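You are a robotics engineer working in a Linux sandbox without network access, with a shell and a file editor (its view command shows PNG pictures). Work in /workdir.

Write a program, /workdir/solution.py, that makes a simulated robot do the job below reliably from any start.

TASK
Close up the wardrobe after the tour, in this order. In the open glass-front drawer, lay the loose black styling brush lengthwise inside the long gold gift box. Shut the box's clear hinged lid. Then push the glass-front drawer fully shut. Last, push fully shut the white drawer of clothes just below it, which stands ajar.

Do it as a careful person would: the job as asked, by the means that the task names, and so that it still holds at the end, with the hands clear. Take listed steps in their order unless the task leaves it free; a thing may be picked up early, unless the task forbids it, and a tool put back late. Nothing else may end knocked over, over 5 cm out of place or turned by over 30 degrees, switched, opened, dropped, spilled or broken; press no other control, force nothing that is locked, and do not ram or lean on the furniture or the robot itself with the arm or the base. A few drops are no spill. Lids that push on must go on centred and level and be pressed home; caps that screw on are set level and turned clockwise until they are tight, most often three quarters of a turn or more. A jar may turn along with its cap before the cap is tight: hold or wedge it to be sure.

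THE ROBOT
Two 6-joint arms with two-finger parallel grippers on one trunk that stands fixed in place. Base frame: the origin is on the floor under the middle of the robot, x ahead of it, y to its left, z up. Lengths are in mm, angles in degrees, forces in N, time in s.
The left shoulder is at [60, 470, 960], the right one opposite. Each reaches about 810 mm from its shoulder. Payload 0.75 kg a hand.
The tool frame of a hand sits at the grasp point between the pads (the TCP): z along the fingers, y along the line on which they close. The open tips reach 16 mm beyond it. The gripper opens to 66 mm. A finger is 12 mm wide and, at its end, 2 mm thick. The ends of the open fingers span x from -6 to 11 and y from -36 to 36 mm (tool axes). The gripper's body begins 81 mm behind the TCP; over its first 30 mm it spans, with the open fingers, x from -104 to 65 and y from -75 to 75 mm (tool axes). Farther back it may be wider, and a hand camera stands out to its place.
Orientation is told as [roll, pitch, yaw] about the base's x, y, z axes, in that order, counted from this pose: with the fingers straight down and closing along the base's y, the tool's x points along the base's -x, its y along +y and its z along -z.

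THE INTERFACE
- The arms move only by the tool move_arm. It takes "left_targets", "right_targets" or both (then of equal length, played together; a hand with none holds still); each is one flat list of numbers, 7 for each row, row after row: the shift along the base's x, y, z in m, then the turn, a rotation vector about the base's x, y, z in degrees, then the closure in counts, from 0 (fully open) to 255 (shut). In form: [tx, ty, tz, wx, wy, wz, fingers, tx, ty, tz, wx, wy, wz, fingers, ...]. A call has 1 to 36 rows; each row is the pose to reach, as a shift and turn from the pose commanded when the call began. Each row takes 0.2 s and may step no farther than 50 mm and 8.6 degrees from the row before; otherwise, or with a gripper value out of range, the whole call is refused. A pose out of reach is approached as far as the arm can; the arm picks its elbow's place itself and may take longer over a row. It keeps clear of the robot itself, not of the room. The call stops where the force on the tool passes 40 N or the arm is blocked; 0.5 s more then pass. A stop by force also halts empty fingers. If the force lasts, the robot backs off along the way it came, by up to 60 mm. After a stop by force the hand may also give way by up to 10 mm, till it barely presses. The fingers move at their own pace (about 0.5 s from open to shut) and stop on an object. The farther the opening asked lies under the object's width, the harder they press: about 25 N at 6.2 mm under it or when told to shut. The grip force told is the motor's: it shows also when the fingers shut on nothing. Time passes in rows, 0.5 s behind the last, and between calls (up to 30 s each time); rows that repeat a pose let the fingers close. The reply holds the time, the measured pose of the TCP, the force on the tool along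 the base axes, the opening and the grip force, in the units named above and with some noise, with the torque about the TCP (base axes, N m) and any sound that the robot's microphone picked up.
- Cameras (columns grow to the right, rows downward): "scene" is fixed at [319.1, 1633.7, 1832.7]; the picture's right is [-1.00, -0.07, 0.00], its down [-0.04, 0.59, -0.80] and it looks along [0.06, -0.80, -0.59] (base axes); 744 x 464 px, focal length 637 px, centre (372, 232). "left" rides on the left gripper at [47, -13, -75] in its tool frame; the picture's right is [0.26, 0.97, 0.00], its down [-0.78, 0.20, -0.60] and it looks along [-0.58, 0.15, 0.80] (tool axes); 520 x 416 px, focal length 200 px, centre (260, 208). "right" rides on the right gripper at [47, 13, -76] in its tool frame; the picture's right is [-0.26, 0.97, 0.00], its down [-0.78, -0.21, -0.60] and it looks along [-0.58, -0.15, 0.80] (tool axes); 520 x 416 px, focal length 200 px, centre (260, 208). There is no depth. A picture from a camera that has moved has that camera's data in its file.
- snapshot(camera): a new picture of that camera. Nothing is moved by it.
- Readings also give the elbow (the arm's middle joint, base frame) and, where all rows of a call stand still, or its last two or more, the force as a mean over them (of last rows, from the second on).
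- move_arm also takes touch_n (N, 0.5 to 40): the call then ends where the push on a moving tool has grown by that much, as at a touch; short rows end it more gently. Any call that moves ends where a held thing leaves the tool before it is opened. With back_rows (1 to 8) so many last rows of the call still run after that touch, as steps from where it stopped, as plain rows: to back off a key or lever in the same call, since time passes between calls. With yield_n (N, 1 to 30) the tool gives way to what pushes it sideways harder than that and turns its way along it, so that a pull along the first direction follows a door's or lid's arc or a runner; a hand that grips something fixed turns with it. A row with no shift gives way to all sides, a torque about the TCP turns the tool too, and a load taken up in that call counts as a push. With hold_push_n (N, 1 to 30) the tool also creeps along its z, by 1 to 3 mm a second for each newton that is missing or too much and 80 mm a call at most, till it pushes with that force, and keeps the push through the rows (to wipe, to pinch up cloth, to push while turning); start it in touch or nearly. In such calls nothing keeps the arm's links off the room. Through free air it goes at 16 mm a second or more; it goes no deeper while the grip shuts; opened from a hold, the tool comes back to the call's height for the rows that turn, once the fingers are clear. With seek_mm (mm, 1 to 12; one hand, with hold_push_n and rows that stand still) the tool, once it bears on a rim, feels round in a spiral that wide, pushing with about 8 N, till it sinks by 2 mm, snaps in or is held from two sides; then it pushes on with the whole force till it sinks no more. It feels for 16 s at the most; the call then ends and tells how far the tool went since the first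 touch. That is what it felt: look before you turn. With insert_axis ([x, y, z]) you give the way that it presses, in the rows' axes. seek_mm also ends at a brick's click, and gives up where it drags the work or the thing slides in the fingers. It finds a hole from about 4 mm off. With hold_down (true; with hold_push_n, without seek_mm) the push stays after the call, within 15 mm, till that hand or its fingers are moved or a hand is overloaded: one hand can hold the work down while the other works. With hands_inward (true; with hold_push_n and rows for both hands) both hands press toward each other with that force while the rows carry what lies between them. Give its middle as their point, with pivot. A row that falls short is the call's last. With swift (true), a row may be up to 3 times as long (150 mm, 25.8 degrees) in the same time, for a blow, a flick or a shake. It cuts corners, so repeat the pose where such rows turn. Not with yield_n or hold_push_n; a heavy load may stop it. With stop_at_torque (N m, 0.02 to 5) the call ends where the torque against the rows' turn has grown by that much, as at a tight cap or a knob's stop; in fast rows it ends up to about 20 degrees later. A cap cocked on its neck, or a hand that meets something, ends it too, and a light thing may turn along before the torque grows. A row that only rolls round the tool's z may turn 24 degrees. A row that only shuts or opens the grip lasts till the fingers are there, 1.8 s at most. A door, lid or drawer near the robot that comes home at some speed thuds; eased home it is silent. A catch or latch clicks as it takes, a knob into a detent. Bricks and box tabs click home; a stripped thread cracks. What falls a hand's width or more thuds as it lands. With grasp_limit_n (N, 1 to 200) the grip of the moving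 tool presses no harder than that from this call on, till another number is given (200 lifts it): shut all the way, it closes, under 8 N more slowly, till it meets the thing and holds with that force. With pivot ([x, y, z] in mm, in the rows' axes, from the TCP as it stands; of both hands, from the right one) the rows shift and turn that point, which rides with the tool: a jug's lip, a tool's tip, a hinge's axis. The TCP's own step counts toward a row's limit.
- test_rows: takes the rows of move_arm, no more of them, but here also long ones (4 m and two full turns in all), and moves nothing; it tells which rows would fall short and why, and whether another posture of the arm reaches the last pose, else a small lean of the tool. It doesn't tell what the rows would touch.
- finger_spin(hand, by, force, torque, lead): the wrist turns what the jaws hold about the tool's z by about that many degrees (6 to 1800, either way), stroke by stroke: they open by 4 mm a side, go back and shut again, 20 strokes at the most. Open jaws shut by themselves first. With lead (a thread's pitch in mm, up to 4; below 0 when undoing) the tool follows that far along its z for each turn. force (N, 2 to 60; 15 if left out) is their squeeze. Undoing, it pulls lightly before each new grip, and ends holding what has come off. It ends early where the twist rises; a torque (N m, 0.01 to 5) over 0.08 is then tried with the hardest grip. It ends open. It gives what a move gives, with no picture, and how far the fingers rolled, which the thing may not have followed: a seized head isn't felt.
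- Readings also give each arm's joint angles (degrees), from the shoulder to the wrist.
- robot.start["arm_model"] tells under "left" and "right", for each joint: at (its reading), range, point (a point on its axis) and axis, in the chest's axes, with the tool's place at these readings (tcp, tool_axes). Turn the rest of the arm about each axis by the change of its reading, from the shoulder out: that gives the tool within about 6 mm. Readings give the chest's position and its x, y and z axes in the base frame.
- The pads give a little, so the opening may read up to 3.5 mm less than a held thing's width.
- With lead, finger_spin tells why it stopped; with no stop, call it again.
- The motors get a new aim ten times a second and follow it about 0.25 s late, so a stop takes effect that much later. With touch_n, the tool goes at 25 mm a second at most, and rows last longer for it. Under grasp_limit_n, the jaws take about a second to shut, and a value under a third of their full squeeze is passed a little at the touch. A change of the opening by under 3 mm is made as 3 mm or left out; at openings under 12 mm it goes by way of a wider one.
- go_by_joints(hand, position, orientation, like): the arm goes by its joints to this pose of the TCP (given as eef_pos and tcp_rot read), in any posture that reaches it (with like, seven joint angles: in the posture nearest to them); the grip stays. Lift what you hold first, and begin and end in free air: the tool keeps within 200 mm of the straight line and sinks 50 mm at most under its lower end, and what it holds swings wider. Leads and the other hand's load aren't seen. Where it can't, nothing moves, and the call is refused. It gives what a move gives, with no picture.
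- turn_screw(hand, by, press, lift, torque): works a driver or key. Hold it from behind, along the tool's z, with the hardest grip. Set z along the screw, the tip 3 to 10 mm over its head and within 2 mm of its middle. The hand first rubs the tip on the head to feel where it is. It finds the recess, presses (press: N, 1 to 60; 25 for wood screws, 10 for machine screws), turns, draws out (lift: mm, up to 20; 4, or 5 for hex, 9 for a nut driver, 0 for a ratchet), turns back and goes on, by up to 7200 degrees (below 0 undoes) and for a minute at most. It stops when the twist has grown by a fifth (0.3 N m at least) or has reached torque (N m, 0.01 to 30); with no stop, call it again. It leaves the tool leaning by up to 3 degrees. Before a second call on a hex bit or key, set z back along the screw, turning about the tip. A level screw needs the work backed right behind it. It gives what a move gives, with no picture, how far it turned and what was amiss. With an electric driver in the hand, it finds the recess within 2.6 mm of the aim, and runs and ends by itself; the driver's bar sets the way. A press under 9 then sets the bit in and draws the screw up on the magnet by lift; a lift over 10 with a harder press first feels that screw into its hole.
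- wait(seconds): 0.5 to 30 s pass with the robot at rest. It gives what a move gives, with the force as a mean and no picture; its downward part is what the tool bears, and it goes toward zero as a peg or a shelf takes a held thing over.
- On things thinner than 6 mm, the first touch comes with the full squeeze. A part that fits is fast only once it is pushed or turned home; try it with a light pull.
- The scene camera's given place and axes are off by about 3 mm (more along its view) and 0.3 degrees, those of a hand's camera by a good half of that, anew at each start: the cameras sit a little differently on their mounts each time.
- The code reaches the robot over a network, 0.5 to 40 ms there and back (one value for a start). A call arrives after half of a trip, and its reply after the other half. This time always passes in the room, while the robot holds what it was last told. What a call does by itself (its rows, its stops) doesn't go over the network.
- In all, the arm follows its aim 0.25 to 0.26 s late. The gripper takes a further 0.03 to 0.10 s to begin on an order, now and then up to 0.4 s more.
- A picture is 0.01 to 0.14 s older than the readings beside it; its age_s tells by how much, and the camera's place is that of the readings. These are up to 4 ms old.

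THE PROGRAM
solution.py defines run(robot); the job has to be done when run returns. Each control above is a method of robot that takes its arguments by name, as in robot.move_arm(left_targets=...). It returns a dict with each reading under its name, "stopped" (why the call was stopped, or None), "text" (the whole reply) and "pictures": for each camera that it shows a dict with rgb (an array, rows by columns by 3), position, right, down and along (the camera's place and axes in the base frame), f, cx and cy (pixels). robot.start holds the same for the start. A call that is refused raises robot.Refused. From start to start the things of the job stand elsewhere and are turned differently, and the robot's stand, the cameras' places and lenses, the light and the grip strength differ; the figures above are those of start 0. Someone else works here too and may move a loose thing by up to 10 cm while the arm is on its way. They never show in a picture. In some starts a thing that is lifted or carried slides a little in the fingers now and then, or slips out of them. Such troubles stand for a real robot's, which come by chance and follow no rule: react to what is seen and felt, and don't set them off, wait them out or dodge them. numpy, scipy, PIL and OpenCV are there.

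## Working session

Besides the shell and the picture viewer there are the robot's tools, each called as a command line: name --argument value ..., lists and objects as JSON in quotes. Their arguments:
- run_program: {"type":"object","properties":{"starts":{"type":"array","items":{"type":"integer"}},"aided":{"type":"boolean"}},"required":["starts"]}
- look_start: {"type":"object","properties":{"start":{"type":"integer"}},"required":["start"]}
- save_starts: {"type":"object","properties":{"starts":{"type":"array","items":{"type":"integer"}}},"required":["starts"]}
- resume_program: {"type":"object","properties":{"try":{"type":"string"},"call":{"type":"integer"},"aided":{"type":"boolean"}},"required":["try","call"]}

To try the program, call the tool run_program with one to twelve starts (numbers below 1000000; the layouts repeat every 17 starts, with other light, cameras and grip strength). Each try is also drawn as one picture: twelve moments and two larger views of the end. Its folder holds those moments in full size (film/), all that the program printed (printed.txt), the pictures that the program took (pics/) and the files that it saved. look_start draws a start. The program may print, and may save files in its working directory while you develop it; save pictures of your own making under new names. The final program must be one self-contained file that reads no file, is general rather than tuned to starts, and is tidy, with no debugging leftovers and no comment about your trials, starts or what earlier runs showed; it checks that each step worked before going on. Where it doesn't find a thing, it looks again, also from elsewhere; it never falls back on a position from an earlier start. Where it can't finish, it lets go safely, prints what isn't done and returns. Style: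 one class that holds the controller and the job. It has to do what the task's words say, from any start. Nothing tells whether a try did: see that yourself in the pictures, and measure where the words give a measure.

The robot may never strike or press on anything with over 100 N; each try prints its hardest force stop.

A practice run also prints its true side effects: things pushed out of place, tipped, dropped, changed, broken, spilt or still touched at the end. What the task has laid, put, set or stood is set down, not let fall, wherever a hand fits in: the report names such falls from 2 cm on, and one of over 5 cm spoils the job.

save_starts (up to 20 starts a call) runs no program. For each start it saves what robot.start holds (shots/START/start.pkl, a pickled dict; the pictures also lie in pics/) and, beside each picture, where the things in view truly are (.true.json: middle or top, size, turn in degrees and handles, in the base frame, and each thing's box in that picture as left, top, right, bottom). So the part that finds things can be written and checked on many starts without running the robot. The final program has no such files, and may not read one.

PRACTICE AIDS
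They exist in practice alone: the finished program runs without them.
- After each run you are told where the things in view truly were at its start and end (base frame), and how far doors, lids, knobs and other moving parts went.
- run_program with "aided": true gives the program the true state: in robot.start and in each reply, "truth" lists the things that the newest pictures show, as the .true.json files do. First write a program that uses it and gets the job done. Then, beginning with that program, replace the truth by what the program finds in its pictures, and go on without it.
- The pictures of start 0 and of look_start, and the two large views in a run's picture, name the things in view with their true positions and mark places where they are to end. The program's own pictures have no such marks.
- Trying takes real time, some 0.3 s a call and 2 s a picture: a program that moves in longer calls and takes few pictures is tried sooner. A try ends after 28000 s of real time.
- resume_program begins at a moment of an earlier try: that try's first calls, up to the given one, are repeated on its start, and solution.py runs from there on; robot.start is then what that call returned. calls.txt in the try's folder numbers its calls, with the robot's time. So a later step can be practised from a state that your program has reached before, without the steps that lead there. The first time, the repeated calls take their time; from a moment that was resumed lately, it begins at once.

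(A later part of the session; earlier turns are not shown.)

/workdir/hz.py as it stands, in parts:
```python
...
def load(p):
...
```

```bash
cd /workdir && sed -n 420,790p body.py
```

```text
        along = frame((0, self.box[1, 3] - BOX_CORNER_V, 0))
        self.drawer, self.box, self.brush = self.drawer @ along, inv(along) @ self.box, inv(along) @ self.brush

    def box_hand(self):
        return 'left' if (self.drawer @ self.box)[1, 3] > 0 else 'right'

    def within_reach(self, hand, pose):
        """A pose, tilted about the tool's point toward the hand's shoulder as far as reaching it takes."""
        for tilt in range(0, 41, 4):
            tilted = stepped(pose, np.array([0, 0, 0, tilt if hand == 'right' else -tilt, 0, 0]))
            if self.reaches(hand, tilted, stretch=MAX_STRETCH - 15):
                break
        return tilted

    def view_box(self, hand):
        """Looks down on the box with an empty hand, from other places too if need be."""
        self.take_turn(hand)
        self.opening[hand] = OPEN
        for place in ((0, 0, 150), (30, 0, 200), (10, 60, 180), (10, -40, 180)):
            self.travel(hand, self.within_reach(hand, frame(carry(self.box, place), y=20) @ DOWN), within=10)
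            if self.see_box(hand):
                return True
        return False

    def approach(self, hand, aim, see, rises):
        """Comes down on an aim by stages, looking at each. False if the thing is lost from view or has moved."""
        for rise in rises:
            goal = aim()
            arrived = self.settle(hand, raised(goal, rise), within=1.5 + rise / 35, speed=70 + rise / 2)
            if not see() or not arrived:
                return False
            moved = step_between(goal, aim())
            if norm(moved[:2]) > 8 + rise / 3 or abs(moved[5]) > 12:
                return False
        return norm(step_between(self.tool(hand), raised(aim(), rise))[:3]) < 2.5 or self.settle(hand, raised(aim(), rise), speed=60)

    def make_room(self):
        """Slides the box a little away from the glass, so that the hand's width fits beside it."""
        hand = self.box_hand()

        def inside():
            return self.within_reach(hand, self.box @ frame((25, 0, 7), y=-6) @ DOWN)

        for _ in range(6):
            if not self.view_box(hand):
                raise Unfinished('the gift box was not found')
            if not self.anchored:
                self.anchor()
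                self.anchored = True
            if self.box[0, 3] > BOX_ROOM_U - 4:
                return
            if self.approach(hand, inside, lambda: self.see_box(hand), (125, 35)) and self.box[0, 3] < BOX_ROOM_U - 2:
                need = BOX_ROOM_U - self.box[0, 3]
                self.settle(hand, inside(), speed=60)
                pushed = frame((12 + 1.1 * need, 0, 0)) @ inside()
                self.move(hand, pushed, speed=25)
                self.note('after push')  # DEV
                self.move(hand, frame((-8, 0, 0)) @ pushed, frame((-8, 0, 40)) @ pushed, speed=60)
                self.box = frame((need, 0, 0)) @ self.box
        raise Unfinished('the gift box could not be slid clear of the glass')

    # ---------------------------------------------------------------- the brush

    @staticmethod
    def grasp(end, tilt, lean):
        """Tool pose on the brush's head; with end 1 the hand's camera is on the handle's side."""
        return frame(BRUSH_GRIP, z=90 * end, y=lean, x=-tilt) @ frame(z=90) @ DOWN @ frame((-2, 0, -7))

    def laying_pose(self, held, drop=9.0):
        """Tool pose that has the held brush level and lengthwise in the middle of the box."""
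        end = 1 if held[0, 0] > 0 else -1
        along = held[:3, 0] * -end
        across = np.array([0.0, 1, 0]) - along * along[1]
        across *= -1 / norm(across)
        axes = np.eye(4)
        axes[:3] = np.c_[across, along, np.cross(across, along), held[:3, 3]]
        return self.box @ frame((0, 0, BOX_FLOOR + BRUSH_HALF_HEIGHT + drop), y=-3) @ inv(axes)

    def can_lay(self, held, stretch=MAX_STRETCH):
        pose = self.laying_pose(held)
        return self.reaches('left', pose, raised(pose, 100), stretch=stretch)

    def best_grasp(self, brush, grasps, least):
        """The first of the (cost, grasp) pairs, cheapest and roomiest first, that the left arm can do."""
        rated = []
        for cost, grasp in grasps:
            room = self.clearance(brush @ grasp)
            if room >= least:
                rated.append((cost + 2 * max(0, 20 - room), grasp))
        for cost, grasp in sorted(rated, key=lambda pair: pair[0]):
            if self.reaches('left', brush @ grasp, at_height(brush @ grasp, TRAVEL_HEIGHT)):
                return grasp
        return None

    def direct_grasps(self):
        """Grasps with which the brush can go into the box, with their costs."""
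        grasps = []
        for stretch in (MAX_STRETCH, MAX_STRETCH + 12):
            for end, tilt in itertools.product((1, -1), (20, 25, 30, 35, 40)):
                if tilt <= (40 if end == 1 else 35) and self.can_lay(inv(self.grasp(end, tilt, 0)), stretch):
                    flip = self.brush[1, 0] * end > 0
                    grasps += [(abs(tilt - 28) + abs(lean) + 25 * flip, self.grasp(end, tilt, lean)) for lean in range(-9, 10, 3)]
            if grasps:
                return grasps
        raise Unfinished('the gift box is out of reach')

    def pick(self, grasp):
        """Takes the brush up. False if it has to be looked for again."""
        hand = 'left'
        self.travel(hand, at_height(self.brush @ grasp, TRAVEL_HEIGHT), within=15)
        if not self.approach(hand, lambda: self.brush @ grasp,
                             lambda: self.see_brush(hand) and self.clearance(self.brush @ grasp) > 4, (130, 45, 0)):
            return False
        self.held = inv(grasp)
        self.note('before grip')  # DEV
        if 42 < self.grip(hand, 0) < 60:
            self.see_held(hand)  # DEV
            self.move(hand, raised(self.tool(hand), 70), speed=100)
            self.note('lifted')  # DEV
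            if self.see_held(hand) is not None:
                return True
        self.held = None
        self.grip(hand, OPEN)
        return False

    def put_aside(self):
        """Lays the held brush on the free floor of the drawer, placed so that it can be taken into the box."""
        hand, grasp, direct = 'left', inv(self.held), self.direct_grasps()
        v_now = np.clip((self.tool(hand) @ self.held)[1, 3], 20, 100)
        spots = []
        for u, v, yaw in itertools.product((100, 108, 92, 116), (v_now, v_now + 40), (-90, 90)):
            spot = frame((u, v, FLOOR + BRUSH_HALF_HEIGHT), z=yaw)
            turn = norm(step_between(self.tool(hand), spot @ grasp)[3:])
            room = self.clearance(spot @ grasp)
            if self.reaches(hand, spot @ grasp):
                useful = self.best_grasp(spot, direct, 12) is not None
                spots.append((100 * (not useful) + 5 * max(0, 14 - room) + turn / 6 + abs(u - 100) / 2, spot, turn))
        _, spot, turn = min(spots, key=lambda entry: entry[0])
        offset = self.offset[hand]
        if turn > 60:
            self.travel(hand, at_height(spot @ grasp, TRAVEL_HEIGHT))
            self.offset[hand] = offset
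        self.move(hand, raised(spot @ grasp, 70))
        if self.see_held(hand) is not None:
            self.settle(hand, raised(spot @ grasp, 4), within=3, speed=70)
        self.note('aside')  # DEV
        self.grip(hand, OPEN)
        self.held, self.brush = None, spot
        self.move(hand, raised(self.tool(hand), 90), speed=100)

    def find_brush(self):
        for v in (self.brush[1, 3], 60, -120, 220):
            self.opening['left'] = OPEN
            self.travel('left', frame((110, v, TRAVEL_HEIGHT), x=-28, z=90) @ DOWN, within=15)
            self.brush = frame((110, v, FLOOR + BRUSH_HALF_HEIGHT))
            if self.see_brush('left', span=(90, 170)):
                return True
        return False

    def fetch_brush(self):
        """Ends with the brush in the left hand, held so that it can go into the box."""
        self.take_turn('left')
        for _ in range(6):
            if not self.find_brush():
                raise Unfinished('the brush was not found')
            grasp = self.best_grasp(self.brush, self.direct_grasps(), 12)
            direct = grasp is not None
            if not direct:
                others = [(abs(lean) + abs(tilt - 15) / 3 + 15 * (self.brush[1, 0] * end > 0), self.grasp(end, tilt, lean))
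                          for end in (1, -1) for tilt in range(-15, 31, 5) for lean in range(-30, 31, 5)]
                grasp = self.best_grasp(self.brush, others, 8)
            if grasp is None:
                raise Unfinished('the hand does not fit round the brush')
            self.note('plan', direct, grasp)  # DEV
            if self.pick(grasp):
                if direct and self.can_lay(self.held, MAX_STRETCH + 22):
                    return
                self.put_aside()
        raise Unfinished('the brush could not be picked up')

    def lay_brush(self):
        """Lowers the held brush into the box and lets go. False if that can't be done as things stand."""
        hand = 'left'

        def aim():
            return self.laying_pose(self.held)

        def see():
            view = self.see_held(hand)
            return view is not None and self.see_box(hand, view, near=True) and self.box[0, 3] > BOX_ROOM_U - 16

        before = frame((0, 230, 0)) @ raised(aim(), 100)
        turn = norm(step_between(self.tool(hand), before)[3:])
        self.travel(hand, before, within=25, height=TRAVEL_HEIGHT if turn > 60 else 800)
        if self.see_held(hand) is None:
            return False
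        self.move(hand, raised(aim(), 85))
        if not self.approach(hand, aim, see, (52, 30, 0)):
            self.note('lay failed')  # DEV
            self.move(hand, at_height(self.tool(hand), 840), speed=80)
            return False
        self.note('lay')  # DEV
        self.grip(hand, self.reading[hand + '_width'] + 8)
        self.held = None
        self.note('released')  # DEV
        self.move(hand, raised(self.tool(hand), 45), speed=60)
        self.see_box(hand, near=True)
        self.opening[hand] = OPEN
        self.move(hand, raised(self.tool(hand), 70))
        self.see_box(hand)
        self.note('laid')  # DEV
        return True

    def stow_brush(self):
        for _ in range(5):
            self.make_room()
            self.fetch_brush()
            if self.lay_brush():
                return
            if self.held is not None:
                self.put_aside()
        raise Unfinished('the brush could not be laid in the box')

    # ---------------------------------------------------------------- the lid

    def lid_path(self, hand, start_angle):
        """Fingertip poses that come down behind the lid and follow it round until it lies on the box."""
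        tip = frame((-5, 0, -16))
        back = HINGE + (LID * -np.cos(np.radians(start_angle)) + 20, 0, LID * np.sin(np.radians(start_angle)) - 20)
        points = [back + (0, 0, 60), back]
        for angle in np.radians(np.linspace(start_angle, 8, 10)):
            rising = angle > np.pi / 2
            points.append(HINGE + (-np.cos(angle) * (LID if rising else 80), 0, np.sin(angle) * LID - 18 if rising else 80 * np.sin(angle)))
        towards = 1 if hand == 'right' else -1
        last = self.within_reach(hand, self.box @ frame(points[-1], y=12) @ DOWN @ tip) @ inv(tip)
        plans = []
        for yaw, lean, tilt in itertools.product((0, 20, -20, 40, -40), (0, 8, -8), range(0, 41, 5)):
            first = self.box @ frame(back, x=tilt * towards, y=lean, z=yaw) @ DOWN
            turn = step_between(first, last) * (0, 0, 0, 1, 1, 1)
            path = []
            for point, share in zip(points, np.clip(np.linspace(-0.4, 1.1, len(points)), 0, 1)):
                pose = stepped(first, turn * share)
                pose[:3, 3] = carry(self.box, point)
                path.append(pose @ tip)
            room = min(self.clearance(pose, 0, with_box=False) for pose in path[:6])
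            plans.append((tilt / 2 + abs(yaw) / 2 + abs(lean - 3) + 3 * max(0, 25 - room), room, path))
        for _, room, path in sorted(plans, key=lambda plan: plan[0]):
            if room > 8 and self.reaches(hand, *path[:5], stretch=MAX_STRETCH - 12):
                return path
        raise Unfinished('the hand cannot get behind the lid')

    def press_lid(self, hand):
        """Presses harder and harder on the lid until its catch clicks."""
        for force in (8, 15, 22, 29):
            self.send(hand, [np.zeros(6)] * 7, hold_push_n=force)
            self.note('pressed %d' % force)  # DEV
            if self.clicked:
                return

    def shut_lid(self):
        hand = self.box_hand()
        self.clicked = False
        for _ in range(3):
            self.view_box(hand)
            path = self.lid_path(hand, 130)
            self.opening[hand] = 0
            self.move(hand, at_height(path[0], TRAVEL_HEIGHT))
            if self.settle(hand, path[1], within=4, speed=100) and self.move(hand, *path[2:], speed=70):
                self.note('arc')  # DEV
                self.press_lid(hand)
            self.move(hand, raised(self.tool(hand), 60), speed=80)
            if self.clicked:
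                self.view_box(hand)  # DEV
                return
        raise Unfinished('the lid did not click shut')

    # ---------------------------------------------------------------- the drawers

    def shoulder(self):
        return carry(inv(self.drawer), self.chains['left']['points'][1])

    @staticmethod
    def fingertip_at(u, v, z, lean, roll=0):
        """The shut fingers' tip at a point, leaning from the vertical toward the wardrobe."""
        return frame((u, v, z), y=-lean) @ DOWN @ frame(z=roll) @ frame((0, 0, -16))

    def tip(self):
        return carry(self.tool('left'), (0, 0, 16))

    def push_to(self, pose_at, u, speed):
        """Pushes on to u, starting anew after each stop by force as long as that gains way."""
        for _ in range(25):
            before = self.tip()[0]
            done = self.move('left', pose_at(u), speed=speed)
            self.note('push')  # DEV
            if done or self.tip()[0] - before < 1.5:
                return done
        return False

    def push_home(self, pose_at):
        """Pushes a drawer until it yields no more, and draws back. Tells whether it stands flush with the cabinet."""
        self.push_to(pose_at, CABINET - 35, speed=60)
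        stalled = not self.push_to(pose_at, CABINET + 60, speed=30)
        depth = self.tip()[0]
        self.look('left')  # DEV
        self.move('left', frame((-30, 0, 0)) @ self.tool('left'), speed=60)
        return stalled and depth > CABINET - 30

    def shut_glass_drawer(self):
        hand = 'left'
        self.take_turn(hand)
        self.opening[hand] = 0
        shoulder = self.shoulder()
        halfway = shoulder[0] + 385

        def upright(u):
            return self.fingertip_at(u, shoulder[1] - 260, GLASS_TOP - 24, 10)

        def level(u):
            return self.fingertip_at(u, shoulder[1], GLASS_TOP - 35, 65, 90)

        self.travel(hand, raised(upright(-22), 50))
        self.look(hand)
        self.settle(hand, upright(-22), within=4, speed=80)
        self.push_to(upright, 15, speed=40)
        self.push_to(upright, halfway, speed=70)
        self.move(hand, upright(halfway - 35), raised(upright(halfway - 35), 60))
        self.look(hand)
        self.move(hand, raised(upright(halfway - 50), 110))
        self.swing(hand, raised(level(halfway - 50), 120))
        self.settle(hand, level(halfway - 40), within=5)
        self.look(hand)
        self.push_to(level, halfway + 10, speed=40)
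        if not self.push_home(level):
            raise Unfinished('the glass-front drawer sticks')

    def shut_low_drawer(self):
        hand, v = 'left', self.shoulder()[1]
        for z, lean in zip(np.linspace(602, 618, 7), np.linspace(54, 48, 7)):
            if self.reaches(hand, self.fingertip_at(CABINET, v, z, lean, 90), bend=-1):
                break

        def low(u):
            return self.fingertip_at(u, v, z, lean, 90)

        before = low(LOW_DRAWER_FRONT - 35)
        self.move(hand, at_height(before, 780))
        self.settle(hand, before, within=4)
        self.look(hand)
        self.push_to(low, LOW_DRAWER_FRONT + 10, speed=40)
        if not self.push_home(low):
            raise Unfinished('the white drawer sticks')
        self.move(hand, before, at_height(before, 850))

    # ---------------------------------------------------------------- the job

    def run(self):
        self.survey()
        self.stow_brush()
        self.shut_lid()
        self.shut_glass_drawer()
        self.shut_low_drawer()


def run(robot):
    WardrobeJob(robot).run()
```

```bash
cd /workdir && cat dev.py hz.py ba.py ba_box.py off.py pv.py lg.sh t1.py; ls runs shots
```

```text
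import pickle, traceback
def six(T): return np.r_[T[:3,3],rotvec(T)].round(1).tolist()
def xyy(T): return [*T[:2,3].round(1).tolist(),round(float(yaw_of(T)),1)]
LOG=[]
def log(*a): LOG.append(' '.join(str(x) for x in a))
class Dev(WardrobeJob):
    n=0;T={};pend=None;fmax=0;TD=None
    def __init__(s,robot):
        super().__init__(robot);s.upd(robot.start);snap=robot.snapshot
        class R:
            start=robot.start;Refused=robot.Refused
            def __getattr__(_,k): return getattr(robot,k)
            def snapshot(_,camera):
                rep=snap(camera=camera);s.upd(rep);s.pic=dict(rep['pictures'][camera]);return rep
        s.robot=R();s.keys={l.split(':')[0] for l in robot.start['text'].split('\n')}
    def upd(s,rep):
        for t in rep.get('truth') or []: s.T[t['name']]=t
        if s.TD is None and 'glass-front drawer' in s.T:
            t=s.T['glass-front drawer'];o=np.array(t['handles'][0]);c=np.array(t['centre']);a=np.degrees(np.arctan2(*(c-o)[1::-1]));o[2]=0;s.TD=frame(o,z=a)@frame((2,0,0))
    def true(s):
        if s.TD is None: return None,None
        b=s.T['gift box'];r=s.T.get('styling brush')
        return inv(s.TD)@frame([*b['centre'][:2],RIM],z=b['yaw']%180-90),r and inv(s.TD)@frame(r['centre'],z=r['yaw'])
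    def send(s,hand,steps,**o):
        ok=super().send(hand,steps,**o);r=s.reading;s.h=hand
        extra=[l[:110] for l in r['text'].split('\n') if l.startswith('heard') or 'out of reach' in l]
        if not ok or extra: log('  !!',r['time'],hand,r[hand+'_eef_pos'],r[hand+'_contact_force'],(r['stopped'] or '').replace('the force on the tool','')[11:62],extra)
        return ok
    def look(s,cam):
        v=super().look(cam);s.n+=1;s.cur=dict(n=s.n,cam=cam,pic=s.pic,reading={k:x for k,x in s.reading.items() if k not in('pictures','truth','arm_model')},T=dict(s.T),TD=s.TD,calls=[],
          state=dict(drawer=s.drawer,box=s.box,brush=s.brush,held=s.held,offset=dict(s.offset),located=dict(s.located)),caller=traceback.extract_stack()[-2].name)
        s.save();return v
    def save(s): pickle.dump(s.cur,open('p%03d.pkl'%s.cur['n'],'wb'))
    def search(s,*a,**k):
        r=super().search(*a,**k);s.sc=r[1];return r
    def find_glass(s,*a,**k):
        r=super().find_glass(*a,**k);s.gc=r[1];return r
    def fit(s,view,edges,*a,**k):
        r=super().fit(view,edges,*a,**k);s.sh=r[2];s.cur['calls'].append(view['dbg']);s.save();return r
    def locate(s,hand,view,edges,*a):
        s.sh=s.gc=0;r=super().locate(hand,view,edges,*a);isbox=edges is BOX_EDGES;t=s.true()[0 if isbox else 1]
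        log('%3d'%s.n,hand[0],'box' if isbox else 'brush','z%d'%s.tool(hand)[2,3],'sc %.2f gl %.3f sh %.2f'%(s.sc,s.gc,s.sh),r is not None and xyy(r),'true',t is not None and xyy(t),'off',six(s.offset[hand]))
        return r
    def see_held(s,hand):
        s.sh=0;old=s.held;r=super().see_held(hand)
        log('%3d'%s.n,'held sh %.2f'%s.sh,'w',s.reading[hand+'_width'],r is not None and six(inv(old)@s.held));return r
    def note(s,tag,*a):
        h=getattr(s,'h','left');r=s.reading
        if tag=='plan':
            g=a[1];log('PLAN direct',a[0],'end',np.sign(g[0,0]),'tilt %.0f lean %.0f room %.0f'%(np.degrees(np.arcsin(g[0,2]))*np.sign(g[0,0]),np.degrees(np.arcsin(g[2,1])),s.clearance(s.brush@g)));return
        if tag=='lid':
            an,sc=s.lid_angle(a[0]);log('LID true',s.T.get('gift box lid',{}).get('now'),'peaks',[(int(an[i]),round(float(sc[i]),2)) for i in range(len(an)) if sc[i]>.08 and sc[i]==sc[max(0,i-3):i+4].max()]);return
        msg=''
        if s.TD is not None:
            s.robot.snapshot(camera='scene');b,br=s.true()
            if tag in('push','home'): msg='glass %s low %s'%(s.T['glass-front drawer']['now'],s.T.get('sweater drawer',{}).get('now'))
            else: msg='box %s t%s lid %s brush %s t%s'%(xyy(b),s.T['gift box']['tilt'],s.T['gift box lid']['now'],br is not None and [*xyy(br),br[2,3].item()],s.T.get('styling brush',{}).get('tilt'))
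        log('  >',tag,r['time'],s.tool(h)[:3,3].round(1).tolist(),'F',r[h+'_contact_force'],'w',r[h+'_width'],'q',[round(r[h+'_joint angles'][i]) for i in (1,4,5)],msg)
def run(robot):
    j=Dev(robot)
    try: j.run()
    except Exception: log(traceback.format_exc()[-600:])
    open('log.txt','w').write('\n'.join(LOG))
    print('\n'.join(l[:150] for l in LOG if l.startswith(('PLAN','Trace')) or 'Error' in l or 'Unfinished' in l)[-500:])
from off import *
import time
np.set_printoptions(precision=1,suppress=True,linewidth=200)
_J={}
def load(p):
    d=L(p);n=int(p.split('start')[1].split('/')[0])
    if n%17 not in _J: _J[n%17]=job(n%17)
    j=_J[n%17];j.reading=d['reading'];j.robot.pic=d['pic']
    for k,v in d['state'].items(): setattr(j,k,dict(v) if isinstance(v,dict) else v)
    T=d['T'];b=T['gift box'];r=T.get('styling brush')
    d['box']=inv(d['TD'])@frame([*b['centre'][:2],RIM],z=b['yaw']%180-90);d['brush']=r and inv(d['TD'])@frame(r['centre'],z=r['yaw'])
    d['name']=p.split('/')[1].replace('_start','_')+'_'+p[-7:-4]
    return j,d
def files(pat,caller):
    for p in sorted(glob.glob('runs/%s/p*.pkl'%pat)):
        d=L(p)
        if d['caller'] in caller and d['cam']!='scene': yield p
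def overlay(d,dbgs,text=''):
    im=np.ascontiguousarray(d['pic']['rgb'][:,:,::-1]);im=((im/255.)**0.7*255).astype(np.uint8)
    for c in dbgs:
        for p,s,g in zip(c[0],c[2],c[3]):
            if np.abs(p).max()<3000: cv2.circle(im,tuple(p.astype(int).tolist()),1,(0,255,0) if g else (0,0,255) if s else (255,128,0),-1)
    cv2.putText(im,d['name']+' '+text,(3,14),0,.45,(0,255,255),1);return im
from hz import *
def bundle(obs,model,p0,sig,names,sz=4.):
    """obs: view, pose, targets, normals, weight, nominal level pose. Per-picture 6-dof, shared shape."""
    p=np.array(p0,float);X=[np.zeros(6) for _ in obs]
    for it in range(5):
        H=np.diag(1/np.array(sig,float)**2);g=H@(p-p0);keep=[];tot=0;cnt=0
        Ms=[model(p+1e-2*e) for e in np.eye(len(p))];M=model(p)
        for o,x in zip(obs,X):
            def res(x,M):
                T=o['pose']@twist(x);E,b=M
                r=(((WardrobeJob.project(o['view'],carry(T,E))-o['tg'])*o['n']).sum(1)-b)
                up=T[:3,2];return np.r_[r,(T[2,3]-o['z'])/sz,np.degrees(up[0])/2.5,np.degrees(up[1])/2.5]
            r=res(x,M);w=np.r_[o['w']/(1+(r[:-3]/1.2)**2)**2/2,1,1,1]
            A=np.stack([res(x+1e-2*e,M)-r for e in np.eye(6)],1)*100;B=np.stack([res(x,m)-r for m in Ms],1)*100
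            Hi=inv(A.T@(w[:,None]*A)+1e-3*np.eye(6));C=A.T@(w[:,None]*B);ga=A.T@(w*r)
            H+=B.T@(w[:,None]*B)-C.T@Hi@C;g+=B.T@(w*r)-C.T@Hi@ga;keep.append((Hi,C,ga));tot+=(o['w']*np.minimum(r[:-3]**2,4)).sum();cnt+=o['w'].sum()
        dp=-np.linalg.solve(H,g);p+=dp
        for x,(Hi,C,ga) in zip(X,keep): x-=Hi@(ga+C@dp)
    print('rms %.2f'%np.sqrt(tot/cnt),' '.join('%s %.1f±%.1f'%t for t in zip(names,p,np.sqrt(np.diag(inv(H))))))
    return p,X
def observe(j,v,E,c,z):
    c=j.shake(v,E,c,[4,4,8,3,3,2])
    _,th,share=j.fit(v,E,c,c,[9,9,9,3,3,4])
    px,tg,seen,good,miss,n,st,_=v['dbg']
    return dict(view=dict(camera=v['camera'],f=v['f'],centre=v['centre']),pose=th,tg=tg,n=n,w=st*seen*(np.abs(miss)<3),z=z,share=share,dbg=v['dbg'])
from ba import *
def edges(a=44,zr=-2,e=108,c=109,h=44):
    return np.vstack([edge([(-a,105,zr),(-a,-105,zr)],GOLD,1),edge([(h,-105,zr),(h,105,zr)],GOLD,1)]+[edge([(40*s,e*s,0),(-40*s,e*s,0)],LIGHT,1,10,0.5) for s in (-1,1)]+[edge([(x+s,c*s,0),(x-s,c*s,0)],GOLD,-1,weight=3) for x in (-45.5,46) for s in (-1,1)])
E=edges();obs=[]
for p in files('0[01][19]_*',('see_box','view_box')):
    j,d=load(p);h=d['cam']
    if d['T']['gift box lid']['now']<100 or d['T']['gift box']['tilt']>1: continue
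    j.offset[h]=np.eye(4);v=j.look(h)
    c,sc=j.search(v,E,j.box[:3,3],(50,60),range(-9,10,3))
    o=observe(j,v,E,c,RIM);o['name']=d['name'];o['tz']=j.tool(h)[2,3]
    if o['share']>.8: obs.append(o)
def model(p):
    E=edges(p[0],p[1],p[2],p[3],p[0]);return E[:,:3],np.where(E[:,9]==GOLD,p[4],p[5])
p,X=bundle(obs,model,[44,-2,108.5,109,.6,.6],[1,2,2,.3,1,1],'a zr e c bg bl'.split(),sz=8)
z=np.array([(o['tz'],(o['pose']@twist(x))[2,3]-RIM) for o,x in zip(obs,X)])
for a,b in((700,800),(800,880),(880,999)): m=(z[:,0]>a)&(z[:,0]<=b);print(a,m.sum(),z[m,1].mean(),z[m,1].std())
import pickle,sys,glob,numpy as np,cv2
exec(open('head.py').read()+open('body.py').read()+open('dev.py').read())
from mont import mont
def L(p): return pickle.load(open(p,'rb'))
class Fake:
    Refused=Exception
    def __init__(s,start): s.start=start
    def snapshot(s,camera): return {'pictures':{camera:s.pic or s.start['pictures'][camera]}}
    pic=None
def job(n):
    j=WardrobeJob(Fake(L(f'shots/{n}/start.pkl')));j.note=lambda *a:None;return j
import sys,pickle,numpy as np,cv2
def tile(path,scale=1.0,ov=True):
    d=pickle.load(open(path,'rb'));im=np.ascontiguousarray(d['pic']['rgb'][:,:,::-1])
    g=(np.clip(im/255.*1.0,0,1)**0.7*255).astype(np.uint8)
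    im=cv2.resize(g,None,fx=scale,fy=scale,interpolation=cv2.INTER_CUBIC)
    if ov:
      for c in d['calls']:
        px,tg,seen,good=c[:4]
        for p,s,g in zip(px,seen,good):
            if np.abs(p).max()<3000: cv2.circle(im,tuple((p*scale).astype(int).tolist()),1,(0,255,0) if g else (0,0,255) if s else (255,128,0),-1)
    cv2.putText(im,path.split('/')[-2][:11]+' '+path[-7:-4]+' '+d['caller'],(3,14),0,.45,(0,255,255),1)
    return im
if __name__=='__main__':
    a=sys.argv[1:];scale=float(a.pop(0));cols=int(a.pop(0));ims=[];ov=True
    for x in a:
        if x=='raw': ov=False
        elif not x.isdigit(): run=x
        else: ims.append(tile('runs/%s/p%03d.pkl'%(run,int(x)),scale,ov))
    h=max(i.shape[0] for i in ims);w=max(i.shape[1] for i in ims)
    out=np.zeros((h*-(-len(ims)//cols),w*cols,3),np.uint8)
    for k,i in enumerate(ims): out[k//cols*h:k//cols*h+i.shape[0],k%cols*w:k%cols*w+i.shape[1]]=i
    cv2.imwrite('v.png',out)
for r in "$@"; do echo == $r; sed 's/, / /g; s/\.0\b//g; s/left hand out of reach approached as far as the arm can/OOR/; s/passed its limit at/LIM/' runs/$r/log.txt | cut -c1-175; done
from off import *
import time
np.set_printoptions(suppress=True,linewidth=200)
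for n in range(17):
    j=job(n);j.survey();t0=time.time();j.box[0,3]=max(98,j.box[0,3])
    dg=j.direct_grasps();g=j.best_grasp(j.brush,dg,12);d=g is not None
    if not d:
        others = [(abs(lean) + abs(tilt - 15) / 3 + 15 * (j.brush[1, 0] * end > 0), j.grasp(end, tilt, lean)) for end in (1, -1) for tilt in range(-15, 31, 5) for lean in range(-30, 31, 5)]
        g=j.best_grasp(j.brush,others,8)
    if g is None: print(n,'NO GRASP');continue
    lay=j.laying_pose(inv(g));h=j.box_hand()
    print(n,xyy(j.brush),'nd',len(dg)//7,d,'e%d'%np.sign(g[0,0]),'t%.0f l%.0f room %.0f'%(np.degrees(np.arcsin(g[0,2]))*np.sign(g[0,0]),np.degrees(np.arcsin(g[2,1])),j.clearance(j.brush@g)),j.posture('left',j.brush@g).round().astype(int)[3:],end=' ')
    try: p=j.lid_path(h,130);print(h,rotvec(p[0]@DOWN).round(),round(min(j.clearance(x,0,False) for x in p)),end=' ')
    except Unfinished as e: print(e)
    s=j.shoulder();hw=s[0]+385
    P=lambda *a:j.posture('left',j.fingertip_at(*a)).round().astype(int)[[1,3,4]]
    print(P(-22,s[1]-260,814,10),P(hw,s[1]-260,814,10),P(hw-50,s[1],923,65,90),P(hw-40,s[1],803,65,90),P(365,s[1],803,65,90),[z for z in range(600,626,5) if j.reaches('left',j.fingertip_at(372,s[1],z,52,90),bend=-1)][:1],P(238,s[1],850,52,90),P(238,s[1],610,52,90),P(372,s[1],610,52,90))
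runs:
002_start1
003_start14
004_start14
005_start11
005_start14
005_start3
005_start5
006_start12
006_start3
006_start7
007_start12
007_start5
008_start5
009_start0
009_start4
009_start5
010_start0
011_start0
011_start1
011_start14
011_start2
011_start3
011_start9

shots:
0
1
10
11
12
13
14
15
16
2
3
4
5
6
7
8
9
```

View /workdir/start0/pics/000_scene.png

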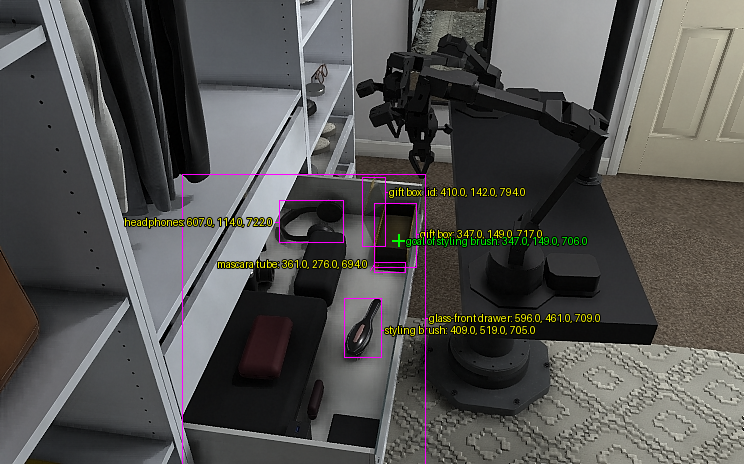

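```bash
cd /workdir && sh lg.sh 011_start1 011_start14 | cut -c1-170
```

```text
== 011_start1
  2 r box z908 sc 0.61 gl 0.043 sh 0.84 [68.2 -317.7 0.2] true [62.9 -334 -0] off [1.5 -4.1 -10 1.8 -0 -0.8]
  3 r box z873 sc 0.53 gl 0.001 sh 0.81 [60.7 -346.1 -0.8] true [62.9 -334 -0] off [2.4 -5.7 -3.7 2.3 0.1 -0.9]
  4 r box z787 sc 0.35 gl 0.000 sh 0.97 [60.5 -344.7 -0.7] true [62.9 -334 -0] off [2.1 -13 -0.8 3.9 0.1 -1]
  > after push 16.9 [138.6 -343.8 753.7] F [-13.1 -14.3 5.2] w 65.9 q [47 -2 48] box [100.1 -333.3 1] t3 lid 130 brush [72.7 50.6 -109 705] t0
  5 r box z909 sc 0.73 gl 0.028 sh 0.82 [106.4 -326.2 0.4] true [100.1 -333.3 1] off [1.3 -3.9 -8.1 1.8 -0.3 -0.2]
  6 l brush z887 sc 0.74 gl 0.067 sh 0.91 [71.9 40.3 -108] true [72.7 50.6 -109] off [-1.8 2 -0.9 -0.3 -1 -0.4]
PLAN direct True end 1 tilt 30 lean 3 room 16
  7 l brush z847 sc 0.78 gl 0.050 sh 0.94 [72 45.7 -108.4] true [72.7 50.6 -109] off [-2.6 5.7 -2.2 -1.5 -1.9 -0.1]
  8 l brush z763 sc 0.74 gl 0.000 sh 0.79 [72.7 46 -108.3] true [72.7 50.6 -109] off [1.1 9.3 -3.5 -2.4 -1.3 -0.1]
  9 l brush z717 sc 0.63 gl 0.000 sh 0.75 [73.2 45.8 -108.4] true [72.7 50.6 -109] off [2 10.8 -3.8 -2.5 -1 0.2]
  > before grip 34.7 [80.9 69.1 714.8] F [-8.7 1.6 8] w 65.9 q [35 64 35] box [100.1 -333.3 1] t0 lid 130 brush [72.7 50.6 -109 705] t0
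 10 held sh 0.74 w 50.3 [0.6 -0.8 1.8 0.8 0.3 0]
  > lifted 37.5 [79.8 68.3 784.8] F [10.3 -1.7 -12.8] w 50.3 q [21 50 42] box [100.1 -333.3 1] t0 lid 130 brush [71.7 50.7 -109 774] t0
 11 held sh 0.86 w 50.3 [-1.6 0.3 1.9 -1.3 0.3 0.2]
 12 held sh 0.79 w 50.3 [1.3 -0.1 -0.1 -0.2 0.3 -0]
 13 held sh 0.71 w 50.3 [-1.5 0.3 -0.8 1.1 0.1 -0.1]
 13 l box z798 sc 0.31 gl 0.000 sh 0.80 [107.7 -340.2 1.7] true [100.1 -333.3 1] off [1.4 -0.1 -3.4 -0.1 -0.3 -0]
 14 held sh 0.74 w 50.3 [0.8 -0.4 -0.3 -0 0.2 -0.1]
 14 l box z772 sc 0.33 gl 0.000 sh 0.90 [107.8 -338.9 1.6] true [100.1 -333.3 1] off [4.9 0.6 -0.7 -0.1 0.4 -0.1]
 15 held sh 0.68 w 50.3 [1.7 -0.4 -1 -2 0 0.5]
 15 l box z741 sc 0.32 gl 0.000 sh 0.76 [107.5 -338.6 1.8] true [96.1 -332.9 2] off [5.2 -1 0.5 0.2 0.5 0.2]
  > lay 51.5 [107.6 -311.6 742.3] F [-1.1 0.1 -9.9] w 50.3 q [54 27 28] box [92.4 -329.6 3] t0 lid 130 brush [96.4 -328.9 -90 738] t7
  > released 52.9 [109.1 -313.7 748.2] F [1.4 -1.4 -8.3] w 58.5 q [53 27 27] box [95.4 -329.8 3] t0 lid 130 brush [98.3 -331.1 -91 725] t0
 16 l box z792 sc 0.50 gl 0.000 sh 0.77 [107.1 -338.1 2.7] true [95.4 -329.8 3] off [6.1 -2.7 0.6 0.6 0.3 1.7]
 17 l box z864 sc 0.89 gl 0.057 sh 0.96 [106.6 -338.2 2.7] true [95.4 -329.8 3] off [6.9 -4.8 -1.3 0.9 0.2 1.5]
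  > laid 55.6 [117.2 -319.2 864.8] F [-0.2 1.4 -9.1] w 65.9 q [42 19 41] box [95.4 -329.8 3] t0 lid 130 brush [98.3 -331.1 -91 725] t0
 18 r box z897 sc 0.64 gl 0.034 sh 0.91 [101.9 -323.8 2.7] true [95.4 -329.8 3] off [1.2 -3.9 -8.6 2 -0 -0.2]
  > arc 70.4 [76.9 -327.3 781] F [4.2 2.6 5.1] w 0 q [46 10 66] box [94.4 -329.8 3] t0 lid 2.6 brush [97.3 -331 -91 725] t0
  !! 72.4 right [348.3 -71.2 766.3] [3.8 -0.3 13]  ['heard: click']
  > pressed 8 72.4 [76.7 -326.5 774.9] F [3.8 -0.3 13] w 0 q [47 10 65] box [94.4 -329.8 3] t0 lid -0 brush [97.3 -331 -91 725] t0
 19 r box z912 sc 0.50 gl 0.045 sh 0.80 [101.9 -316.2 2.3] true [94.4 -329.8 3] off [0.4 -0.9 -10 1.2 0.2 -0.1]
  > push 84 [1.3 -19.8 829.3] F [-28 14.2 9.4] w 0 q [7 -12 38] glass 351.3 low None
  > push 87.8 [217.3 -20.1 828.1] F [-32.1 12.6 11.7] w 0 q [28 -8 48] glass 134.3 low None
  > push 96.1 [211.8 243.4 806.9] F [-17.9 -3.2 -7.6] w 0 q [30 0 -66] glass 134.3 low 90
  > push 98.5 [307.6 243.5 802.9] F [-29.1 -1.4 13.8] w 0 q [33 0 -49] glass 38.3 low 90
  !! 100.8 left [566.5 514.9 797] [0 -0.5 -2] row 9 (left hand):  LIM 54 N (the r ['heard: thud']
  > push 100.8 [344.5 242.6 797] F [0 -0.5 -2] w 0 q [36 0 -42] glass -0 low 90
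  !! 102 left [567.4 515.1 795.9] [-1.4 -0.4 0.5] row 3 (left hand):  LIM 42 N (the r []
  > push 102 [345.4 242.7 795.9] F [-1.4 -0.4 0.5] w 0 q [36 0 -41] glass -0 low 90
  > push 108.2 [264.1 241.9 606.9] F [-12.1 0.7 -6.4] w 0 q [66 0 -59] glass 0 low 80
  > push 109.8 [310.7 241.5 607.4] F [-12.5 0.1 -6.6] w 0 q [66 0 -50] glass 0 low 33.6
  !! 112.2 left [566.6 512.9 600.6] [4.5 0.5 -4.1] row 9 (left hand):  LIM 40 N (the r ['heard: thud']
  > push 112.2 [344.4 240.6 600.6] F [4.5 0.5 -4.1] w 0 q [68 0 -42] glass 0 low -0
  !! 113.6 left [566.7 512.8 590.4] [4.3 0.1 -2.2] row 5 (left hand):  LIM 41 N (the r []
  > push 113.6 [344.5 240.5 590.4] F [4.3 0.1 -2.2] w 0 q [69 0 -40] glass 0 low -0
== 011_start14
  2 r box z906 sc 0.66 gl 0.056 sh 0.86 [65.8 -328.2 0] true [62.5 -333.7 0.4] off [-0.7 -3.9 -9.6 1.7 -1.1 0.1]
  3 r box z872 sc 0.59 gl 0.000 sh 0.98 [65.6 -334.3 -0.3] true [62.5 -333.7 0.4] off [-2.4 -1.8 -5 1.1 -1.7 -0.2]
  4 r box z787 sc 0.38 gl 0.000 sh 0.86 [65.6 -334.2 -0.4] true [62.5 -333.7 0.4] off [-3 -2.1 -3 1.1 -1.9 -0.4]
  > after push 16.7 [137.2 -332 754.9] F [-10.8 -10 4] w 65.9 q [36 -3 40] box [99.5 -332.1 0.4] t0 lid 130 brush [114.9 -6.2 -102.6 705] t0
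  5 r box z908 sc 0.59 gl 0.039 sh 0.96 [104.2 -330 -0.4] true [99.5 -332.1 0.4] off [-1.4 -2.5 -8.7 1.1 -1.2 0.6]
  6 l brush z890 sc 0.68 gl 0.061 sh 0.76 [116.9 -6.9 -101.7] true [114.9 -6.2 -102.6] off [3.7 -1.4 -2.8 0.4 0.9 0.3]
PLAN direct False end 1 tilt -5 lean -10 room 19
  7 l brush z853 sc 0.67 gl 0.001 sh 0.84 [112.1 -7.9 -102.9] true [114.9 -6.2 -102.6] off [0.3 0.4 -5.2 -0.5 0.2 0.2]
  8 l brush z762 sc 0.67 gl 0.000 sh 0.88 [111.3 -8.2 -102.9] true [114.9 -6.2 -102.6] off [0.1 -1.3 -4.8 -0.5 0.5 -0]
  9 l brush z720 sc 0.60 gl 0.000 sh 0.60 [111.8 -7.1 -102.1] true [114.9 -6.2 -102.6] off [6.4 -1.3 -7.2 -0.5 2 1]
  > before grip 34.9 [114.2 13.6 717.7] F [2.1 -2.5 3.7] w 65.9 q [36 -27 28] box [99.5 -332.1 0.4] t0 lid 130 brush [114.9 -6.2 -102.6 705] t0
 10 held sh 0.68 w 52.4 [0.2 -0.9 -0.1 0.4 -0.1 -0.3]
  > lifted 37.9 [115 15.4 783.9] F [0.4 0.5 -11.5] w 52.4 q [26 -20 38] box [99.5 -332.1 0.4] t0 lid 130 brush [114 -5.2 -102.6 772] t2
 11 held sh 0.53 w 52.4 [0.2 -0.3 0.2 -2.6 -0.2 0.8]
 12 held sh 0.52 w 52.4 [1.3 0.1 1.5 1.3 0.2 -0.8]
  > aside 41 [114.4 80.7 724.6] F [-8.4 5.9 6.8] w 52.4 q [31 -38 23] box [99.5 -332.1 0.4] t0 lid 130 brush [119.6 59.7 -90.6 712] t2
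 13 l brush z895 sc 0.63 gl 0.062 sh 0.73 [122 60 -89.9] true [120.6 59.7 -91.6] off [4 -1.3 -3.4 0.6 0.9 0.5]
PLAN direct False end 1 tilt -0 lean -10 room 20
 14 l brush z853 sc 0.64 gl 0.002 sh 0.84 [119.4 64.8 -91.2] true [120.6 59.7 -91.6] off [-2.6 -0.6 -3 -0 -1.1 0.2]
 15 l brush z763 sc 0.67 gl 0.000 sh 0.86 [118.8 64.3 -91.1] true [120.6 59.7 -91.6] off [-3.4 -2.5 -3.4 0.2 -1 0.2]
 16 l brush z717 sc 0.56 gl 0.000 sh 0.79 [118 63.5 -91] true [120.6 59.7 -91.6] off [-3.4 -3.1 -2.6 -0.2 -0.3 -0.1]
  > before grip 55.1 [119.2 84.7 717.8] F [-7 6.3 7.9] w 65.9 q [30 -20 15] box [99.5 -332.1 0.4] t0 lid 130 brush [120.6 59.7 -91.6 705] t0
 17 held sh 0.80 w 51.7 [0.7 -0.5 1.9 1 1 0]
  > lifted 58.3 [118.9 84.7 785.5] F [-2.5 2.4 -12.5] w 51.7 q [18 -12 27] box [99.5 -332.1 0.4] t0 lid 130 brush [120.6 58.7 -90.6 773] t1
 18 held sh 0.80 w 51.7 [1.2 0 0.6 -0 0.9 -0.2]
 19 held sh 0.90 w 51.7 [-0.5 -0.2 -0.6 -0.9 0.6 -0.1]
  > aside 69.4 [99.1 76.5 718.7] F [-8.7 7.5 6.7] w 51.7 q [34 6 38] box [99.5 -332.1 0.4] t0 lid 130 brush [105.1 104.9 90.4 708] t1
 20 l brush z895 sc 0.80 gl 0.062 sh 0.90 [107.1 101.3 89.4] true [105.1 104.9 89.4] off [4.8 -1.1 -2.2 0.6 1.6 0.9]
PLAN direct True end 1 tilt 30 lean 3 room 17
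 21 l brush z850 sc 0.79 gl 0.000 sh 0.84 [107.4 99.3 89.3] true [105.1 104.9 89.4] off [0.7 0.3 -2.7 -0.1 -0.4 -0.1]
 22 l brush z762 sc 0.75 gl 0.000 sh 0.81 [106.7 99.3 89] true [105.1 104.9 89.4] off [1.4 2.6 -3.4 -0.3 -0.3 -0.2]
 23 l brush z715 sc 0.63 gl 0.000 sh 0.74 [106.2 100.1 88.9] true [105.1 104.9 89.4] off [1.1 3.8 -3.2 -0.3 0.4 -0]
  > before grip 95.7 [106.5 77.5 715.2] F [-2.9 3.4 -8.3] w 65.7 q [43 -25 58] box [99.5 -332.1 0.4] t0 lid 130 brush [105.1 104.9 89.4 705] t0
 24 held sh 0.73 w 52.2 [-0.5 -0.5 -2.1 0.6 0.2 -0.4]
  > lifted 98.9 [108.5 75.5 784.7] F [8.8 -10.8 -12.1] w 52.2 q [32 -23 66] box [99.5 -332.1 0.4] t0 lid 130 brush [108.1 102.8 88.4 774] t1
 25 held sh 0.72 w 52.2 [-0.3 0 2.5 -2.9 0.9 0.2]
 26 held sh 0.74 w 51.7 [-0.2 -0.3 2 -1.2 0.7 -0.4]
 27 held sh 0.72 w 51.2 [-0.2 -0.1 -1.4 -0.3 -0 -0.1]
 27 l box z794 sc 0.35 gl 0.000 sh 0.97 [93.6 -333.3 0.9] true [99.5 -332.1 0.4] off [0.1 1.5 -0.7 -0.6 -0.1 -0.4]
 28 held sh 0.80 w 51.2 [0.1 0.1 0.2 -0.1 0 -0]
 28 l box z775 sc 0.33 gl 0.000 sh 0.90 [93.7 -333 0.7] true [99.5 -332.1 0.4] off [0.4 1.5 -0.8 -0.6 -0.3 -0.6]
 29 held sh 0.73 w 51.2 [2.1 -0.5 -0.1 -0.4 -0.1 0]
 29 l box z741 sc 0.33 gl 0.000 sh 0.87 [93.6 -332.6 0.7] true [99.5 -332.1 0.4] off [0.2 2 1.1 -0.7 -0.3 -0.8]
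  > lay 118.3 [94.7 -307.3 744] F [8.4 -16.2 -12.6] w 51.2 q [59 20 30] box [98.5 -331.1 0.4] t0 lid 130 brush [101.5 -329.1 -89.6 741] t5
  > released 119.7 [96.1 -309 750.3] F [12.4 -20.7 -9.9] w 59.4 q [58 20 30] box [98.5 -331.1 0.4] t0 lid 130 brush [98.5 -330.1 -94.6 725] t0
 30 l box z794 sc 0.55 gl 0.000 sh 0.83 [93.1 -332.6 1] true [98.5 -331.1 0.4] off [0.7 0.6 0.1 -0.7 -0.3 -0.7]
 31 l box z869 sc 0.98 gl 0.074 sh 0.97 [92.9 -332.9 1.1] true [98.5 -331.1 0.4] off [1 0.3 -1.7 -0.8 -0.4 -0.8]
  > laid 122.4 [100 -313 869.9] F [-0.1 2 -8.4] w 65.9 q [48 15 43] box [98.5 -331.1 0.4] t0 lid 130 brush [98.5 -330.1 -94.6 725] t0
 32 r box z902 sc 0.64 gl 0.044 sh 0.89 [103.8 -327.9 -0.4] true [98.5 -331.1 0.4] off [-1.2 -2.1 -9 0.8 -1.4 0.7]
  > arc 137 [80.9 -329.2 779.4] F [2.8 2.2 5.2] w 0 q [34 13 55] box [98.5 -331.1 0.4] t0 lid 2.6 brush [99.5 -330.1 -94.6 725] t0
  > pressed 8 139 [80.3 -328.8 776.3] F [0.9 -2.6 13.8] w 0 q [35 13 54] box [98.5 -331.1 0.4] t0 lid 1.7 brush [99.5 -330.1 -94.6 725] t0
  !! 141 right [304.5 -142.7 765.6] [2.7 -2.5 20.8]  ['heard: click']
  > pressed 15 141 [80.2 -329 774.1] F [2.7 -2.5 20.8] w 0 q [35 13 53] box [98.5 -331.1 0.4] t0 lid -0 brush [99.5 -330.1 -94.6 725] t0
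 33 r box z910 sc 0.47 gl 0.040 sh 0.79 [103.5 -324.8 0.5] true [98.5 -331.1 0.4] off [-1.2 -2.9 -11.7 1.3 -0.8 -0.3]
  > push 151.9 [2.2 27.7 830.5] F [-26 19.8 18.8] w 0 q [6 -13 38] glass 342.3 low None
  !! 152.8 left [229 210.5 828.2] [5.5 -8.6 -2.1] row 2 (left hand):  LIM 40 N (the r []
  > push 152.8 [4.7 27.2 828.2] F [5.5 -8.6 -2.1] w 9.9 q [7 -13 38] glass 332.9 low None
  !! 155.7 left [346.4 212.3 825] [9.4 -8.4 -3.1] row 12 (left hand):  LIM 40 N (the  []
  > push 155.7 [122.1 27.9 825] F [9.4 -8.4 -3.1] w 0 q [18 -9 42] glass 213.4 low None
  !! 157 left [358.8 213.1 824.7] [9.2 -7.4 -1.4] row 4 (left hand):  LIM 40 N (the r []
  > push 157 [134.5 28.6 824.7] F [9.2 -7.4 -1.4] w 0 q [19 -8 44] glass 206.1 low None
  !! 158.2 left [364.7 213.6 820.3] [10.5 -8.7 -4] row 4 (left hand):  LIM 40 N (the r []
  > push 158.2 [140.4 29.1 820.3] F [10.5 -8.7 -4] w 0 q [21 -7 46] glass 194 low None
  !! 159.5 left [376.6 213.7 818.7] [11.5 -8.3 -4.3] row 4 (left hand):  LIM 40 N (the r []
  > push 159.5 [152.3 29.1 818.7] F [11.5 -8.3 -4.3] w 0 q [23 -7 47] glass 181.4 low None
  !! 160.8 left [388.1 213.8 818.5] [11.5 -8.9 -3.3] row 4 (left hand):  LIM 40 N (the r []
  > push 160.8 [163.8 29.1 818.5] F [11.5 -8.9 -3.3] w 0 q [24 -7 48] glass 171.6 low None
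  !! 162.1 left [398.8 213 818.8] [9.7 -7.1 -2.8] row 4 (left hand):  LIM 40 N (the r []
  > push 162.1 [174.5 28.2 818.8] F [9.7 -7.1 -2.8] w 0 q [25 -7 48] glass 162.8 low None
  !! 163.3 left [407 213.7 817] [9.3 -7.8 -2.7] row 4 (left hand):  LIM 40 N (the r []
  > push 163.3 [182.7 28.8 817] F [9.3 -7.8 -2.7] w 0 q [26 -7 48] glass 153.1 low None
  !! 164.6 left [416.4 213.9 817.9] [8.2 -5.7 -1.4] row 3 (left hand):  LIM 40 N (the r []
  > push 164.6 [192.1 28.9 817.9] F [8.2 -5.7 -1.4] w 0 q [27 -7 48] glass 147.2 low None
  !! 165.9 left [422.3 214.7 817.5] [9.4 -6.1 -0.1] row 3 (left hand):  LIM 40 N (the r []
  > push 165.9 [198 29.7 817.5] F [9.4 -6.1 -0.1] w 0 q [27 -7 49] glass 141.6 low None
  > push 167 [201 27.1 819.7] F [-24.3 8.8 -6.3] w 0.8 q [27 -7 48] glass 141 low None
  > push 175.1 [210.7 288.9 805.9] F [-29.5 2 8.4] w 0 q [29 1 -65] glass 125.1 low 90
  > push 177.5 [312.4 288.5 802.9] F [-31.2 0.6 14.8] w 0 q [33 0 -49] glass 23.7 low 90
  !! 179.2 left [558.1 474.8 801.6] [-2.1 0.4 3] row 6 (left hand):  LIM 40 N (the r ['heard: thud']
  > push 179.2 [336.1 288.6 801.6] F [-2.1 0.4 3] w 0 q [35 0 -45] glass -0 low 90
  !! 180.5 left [558.1 474.9 793.6] [-1.2 -1.2 0.4] row 4 (left hand):  LIM 48 N (the r []
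  > push 180.5 [336.1 288.7 793.6] F [-1.2 -1.2 0.4] w 0 q [36 0 -43] glass -0 low 90
  > push 186.6 [264.8 287.7 605.9] F [-12.4 0.3 -4.7] w 0 q [67 0 -60] glass -0 low 71.9
  > push 188.2 [311.2 287.6 605.3] F [-12.4 -0.3 -6.5] w 0 q [66 0 -50] glass -0 low 25.4
  !! 190.3 left [559.3 474.7 599.7] [4.2 -0.1 -2.7] row 8 (left hand):  LIM 40 N (the r ['heard: thud']
  > push 190.3 [337.3 288.5 599.7] F [4.2 -0.1 -2.7] w 0 q [67 1 -44] glass -0 low -0
  !! 191.8 left [559.6 474.7 590.5] [1.5 -0.2 0.8] row 5 (left hand):  LIM 40 N (the r []
  > push 191.8 [337.6 288.5 590.5] F [1.5 -0.2 0.8] w 0 q [68 1 -41] glass -0 low -0
```

```bash
cd /workdir && cat shots/0/pics/*scene*.true.json | python -c "
import json,sys
for t in json.load(sys.stdin): print(t)
" | cut -c1-330; ls shots/0 shots/0/pics
```

```text
time_s
things
shots/0:
pics
start.pkl

shots/0/pics:
000_left.json
000_left.png
000_left.true.json
000_right.json
000_right.png
000_right.true.json
000_scene.json
000_scene.png
000_scene.true.json
```

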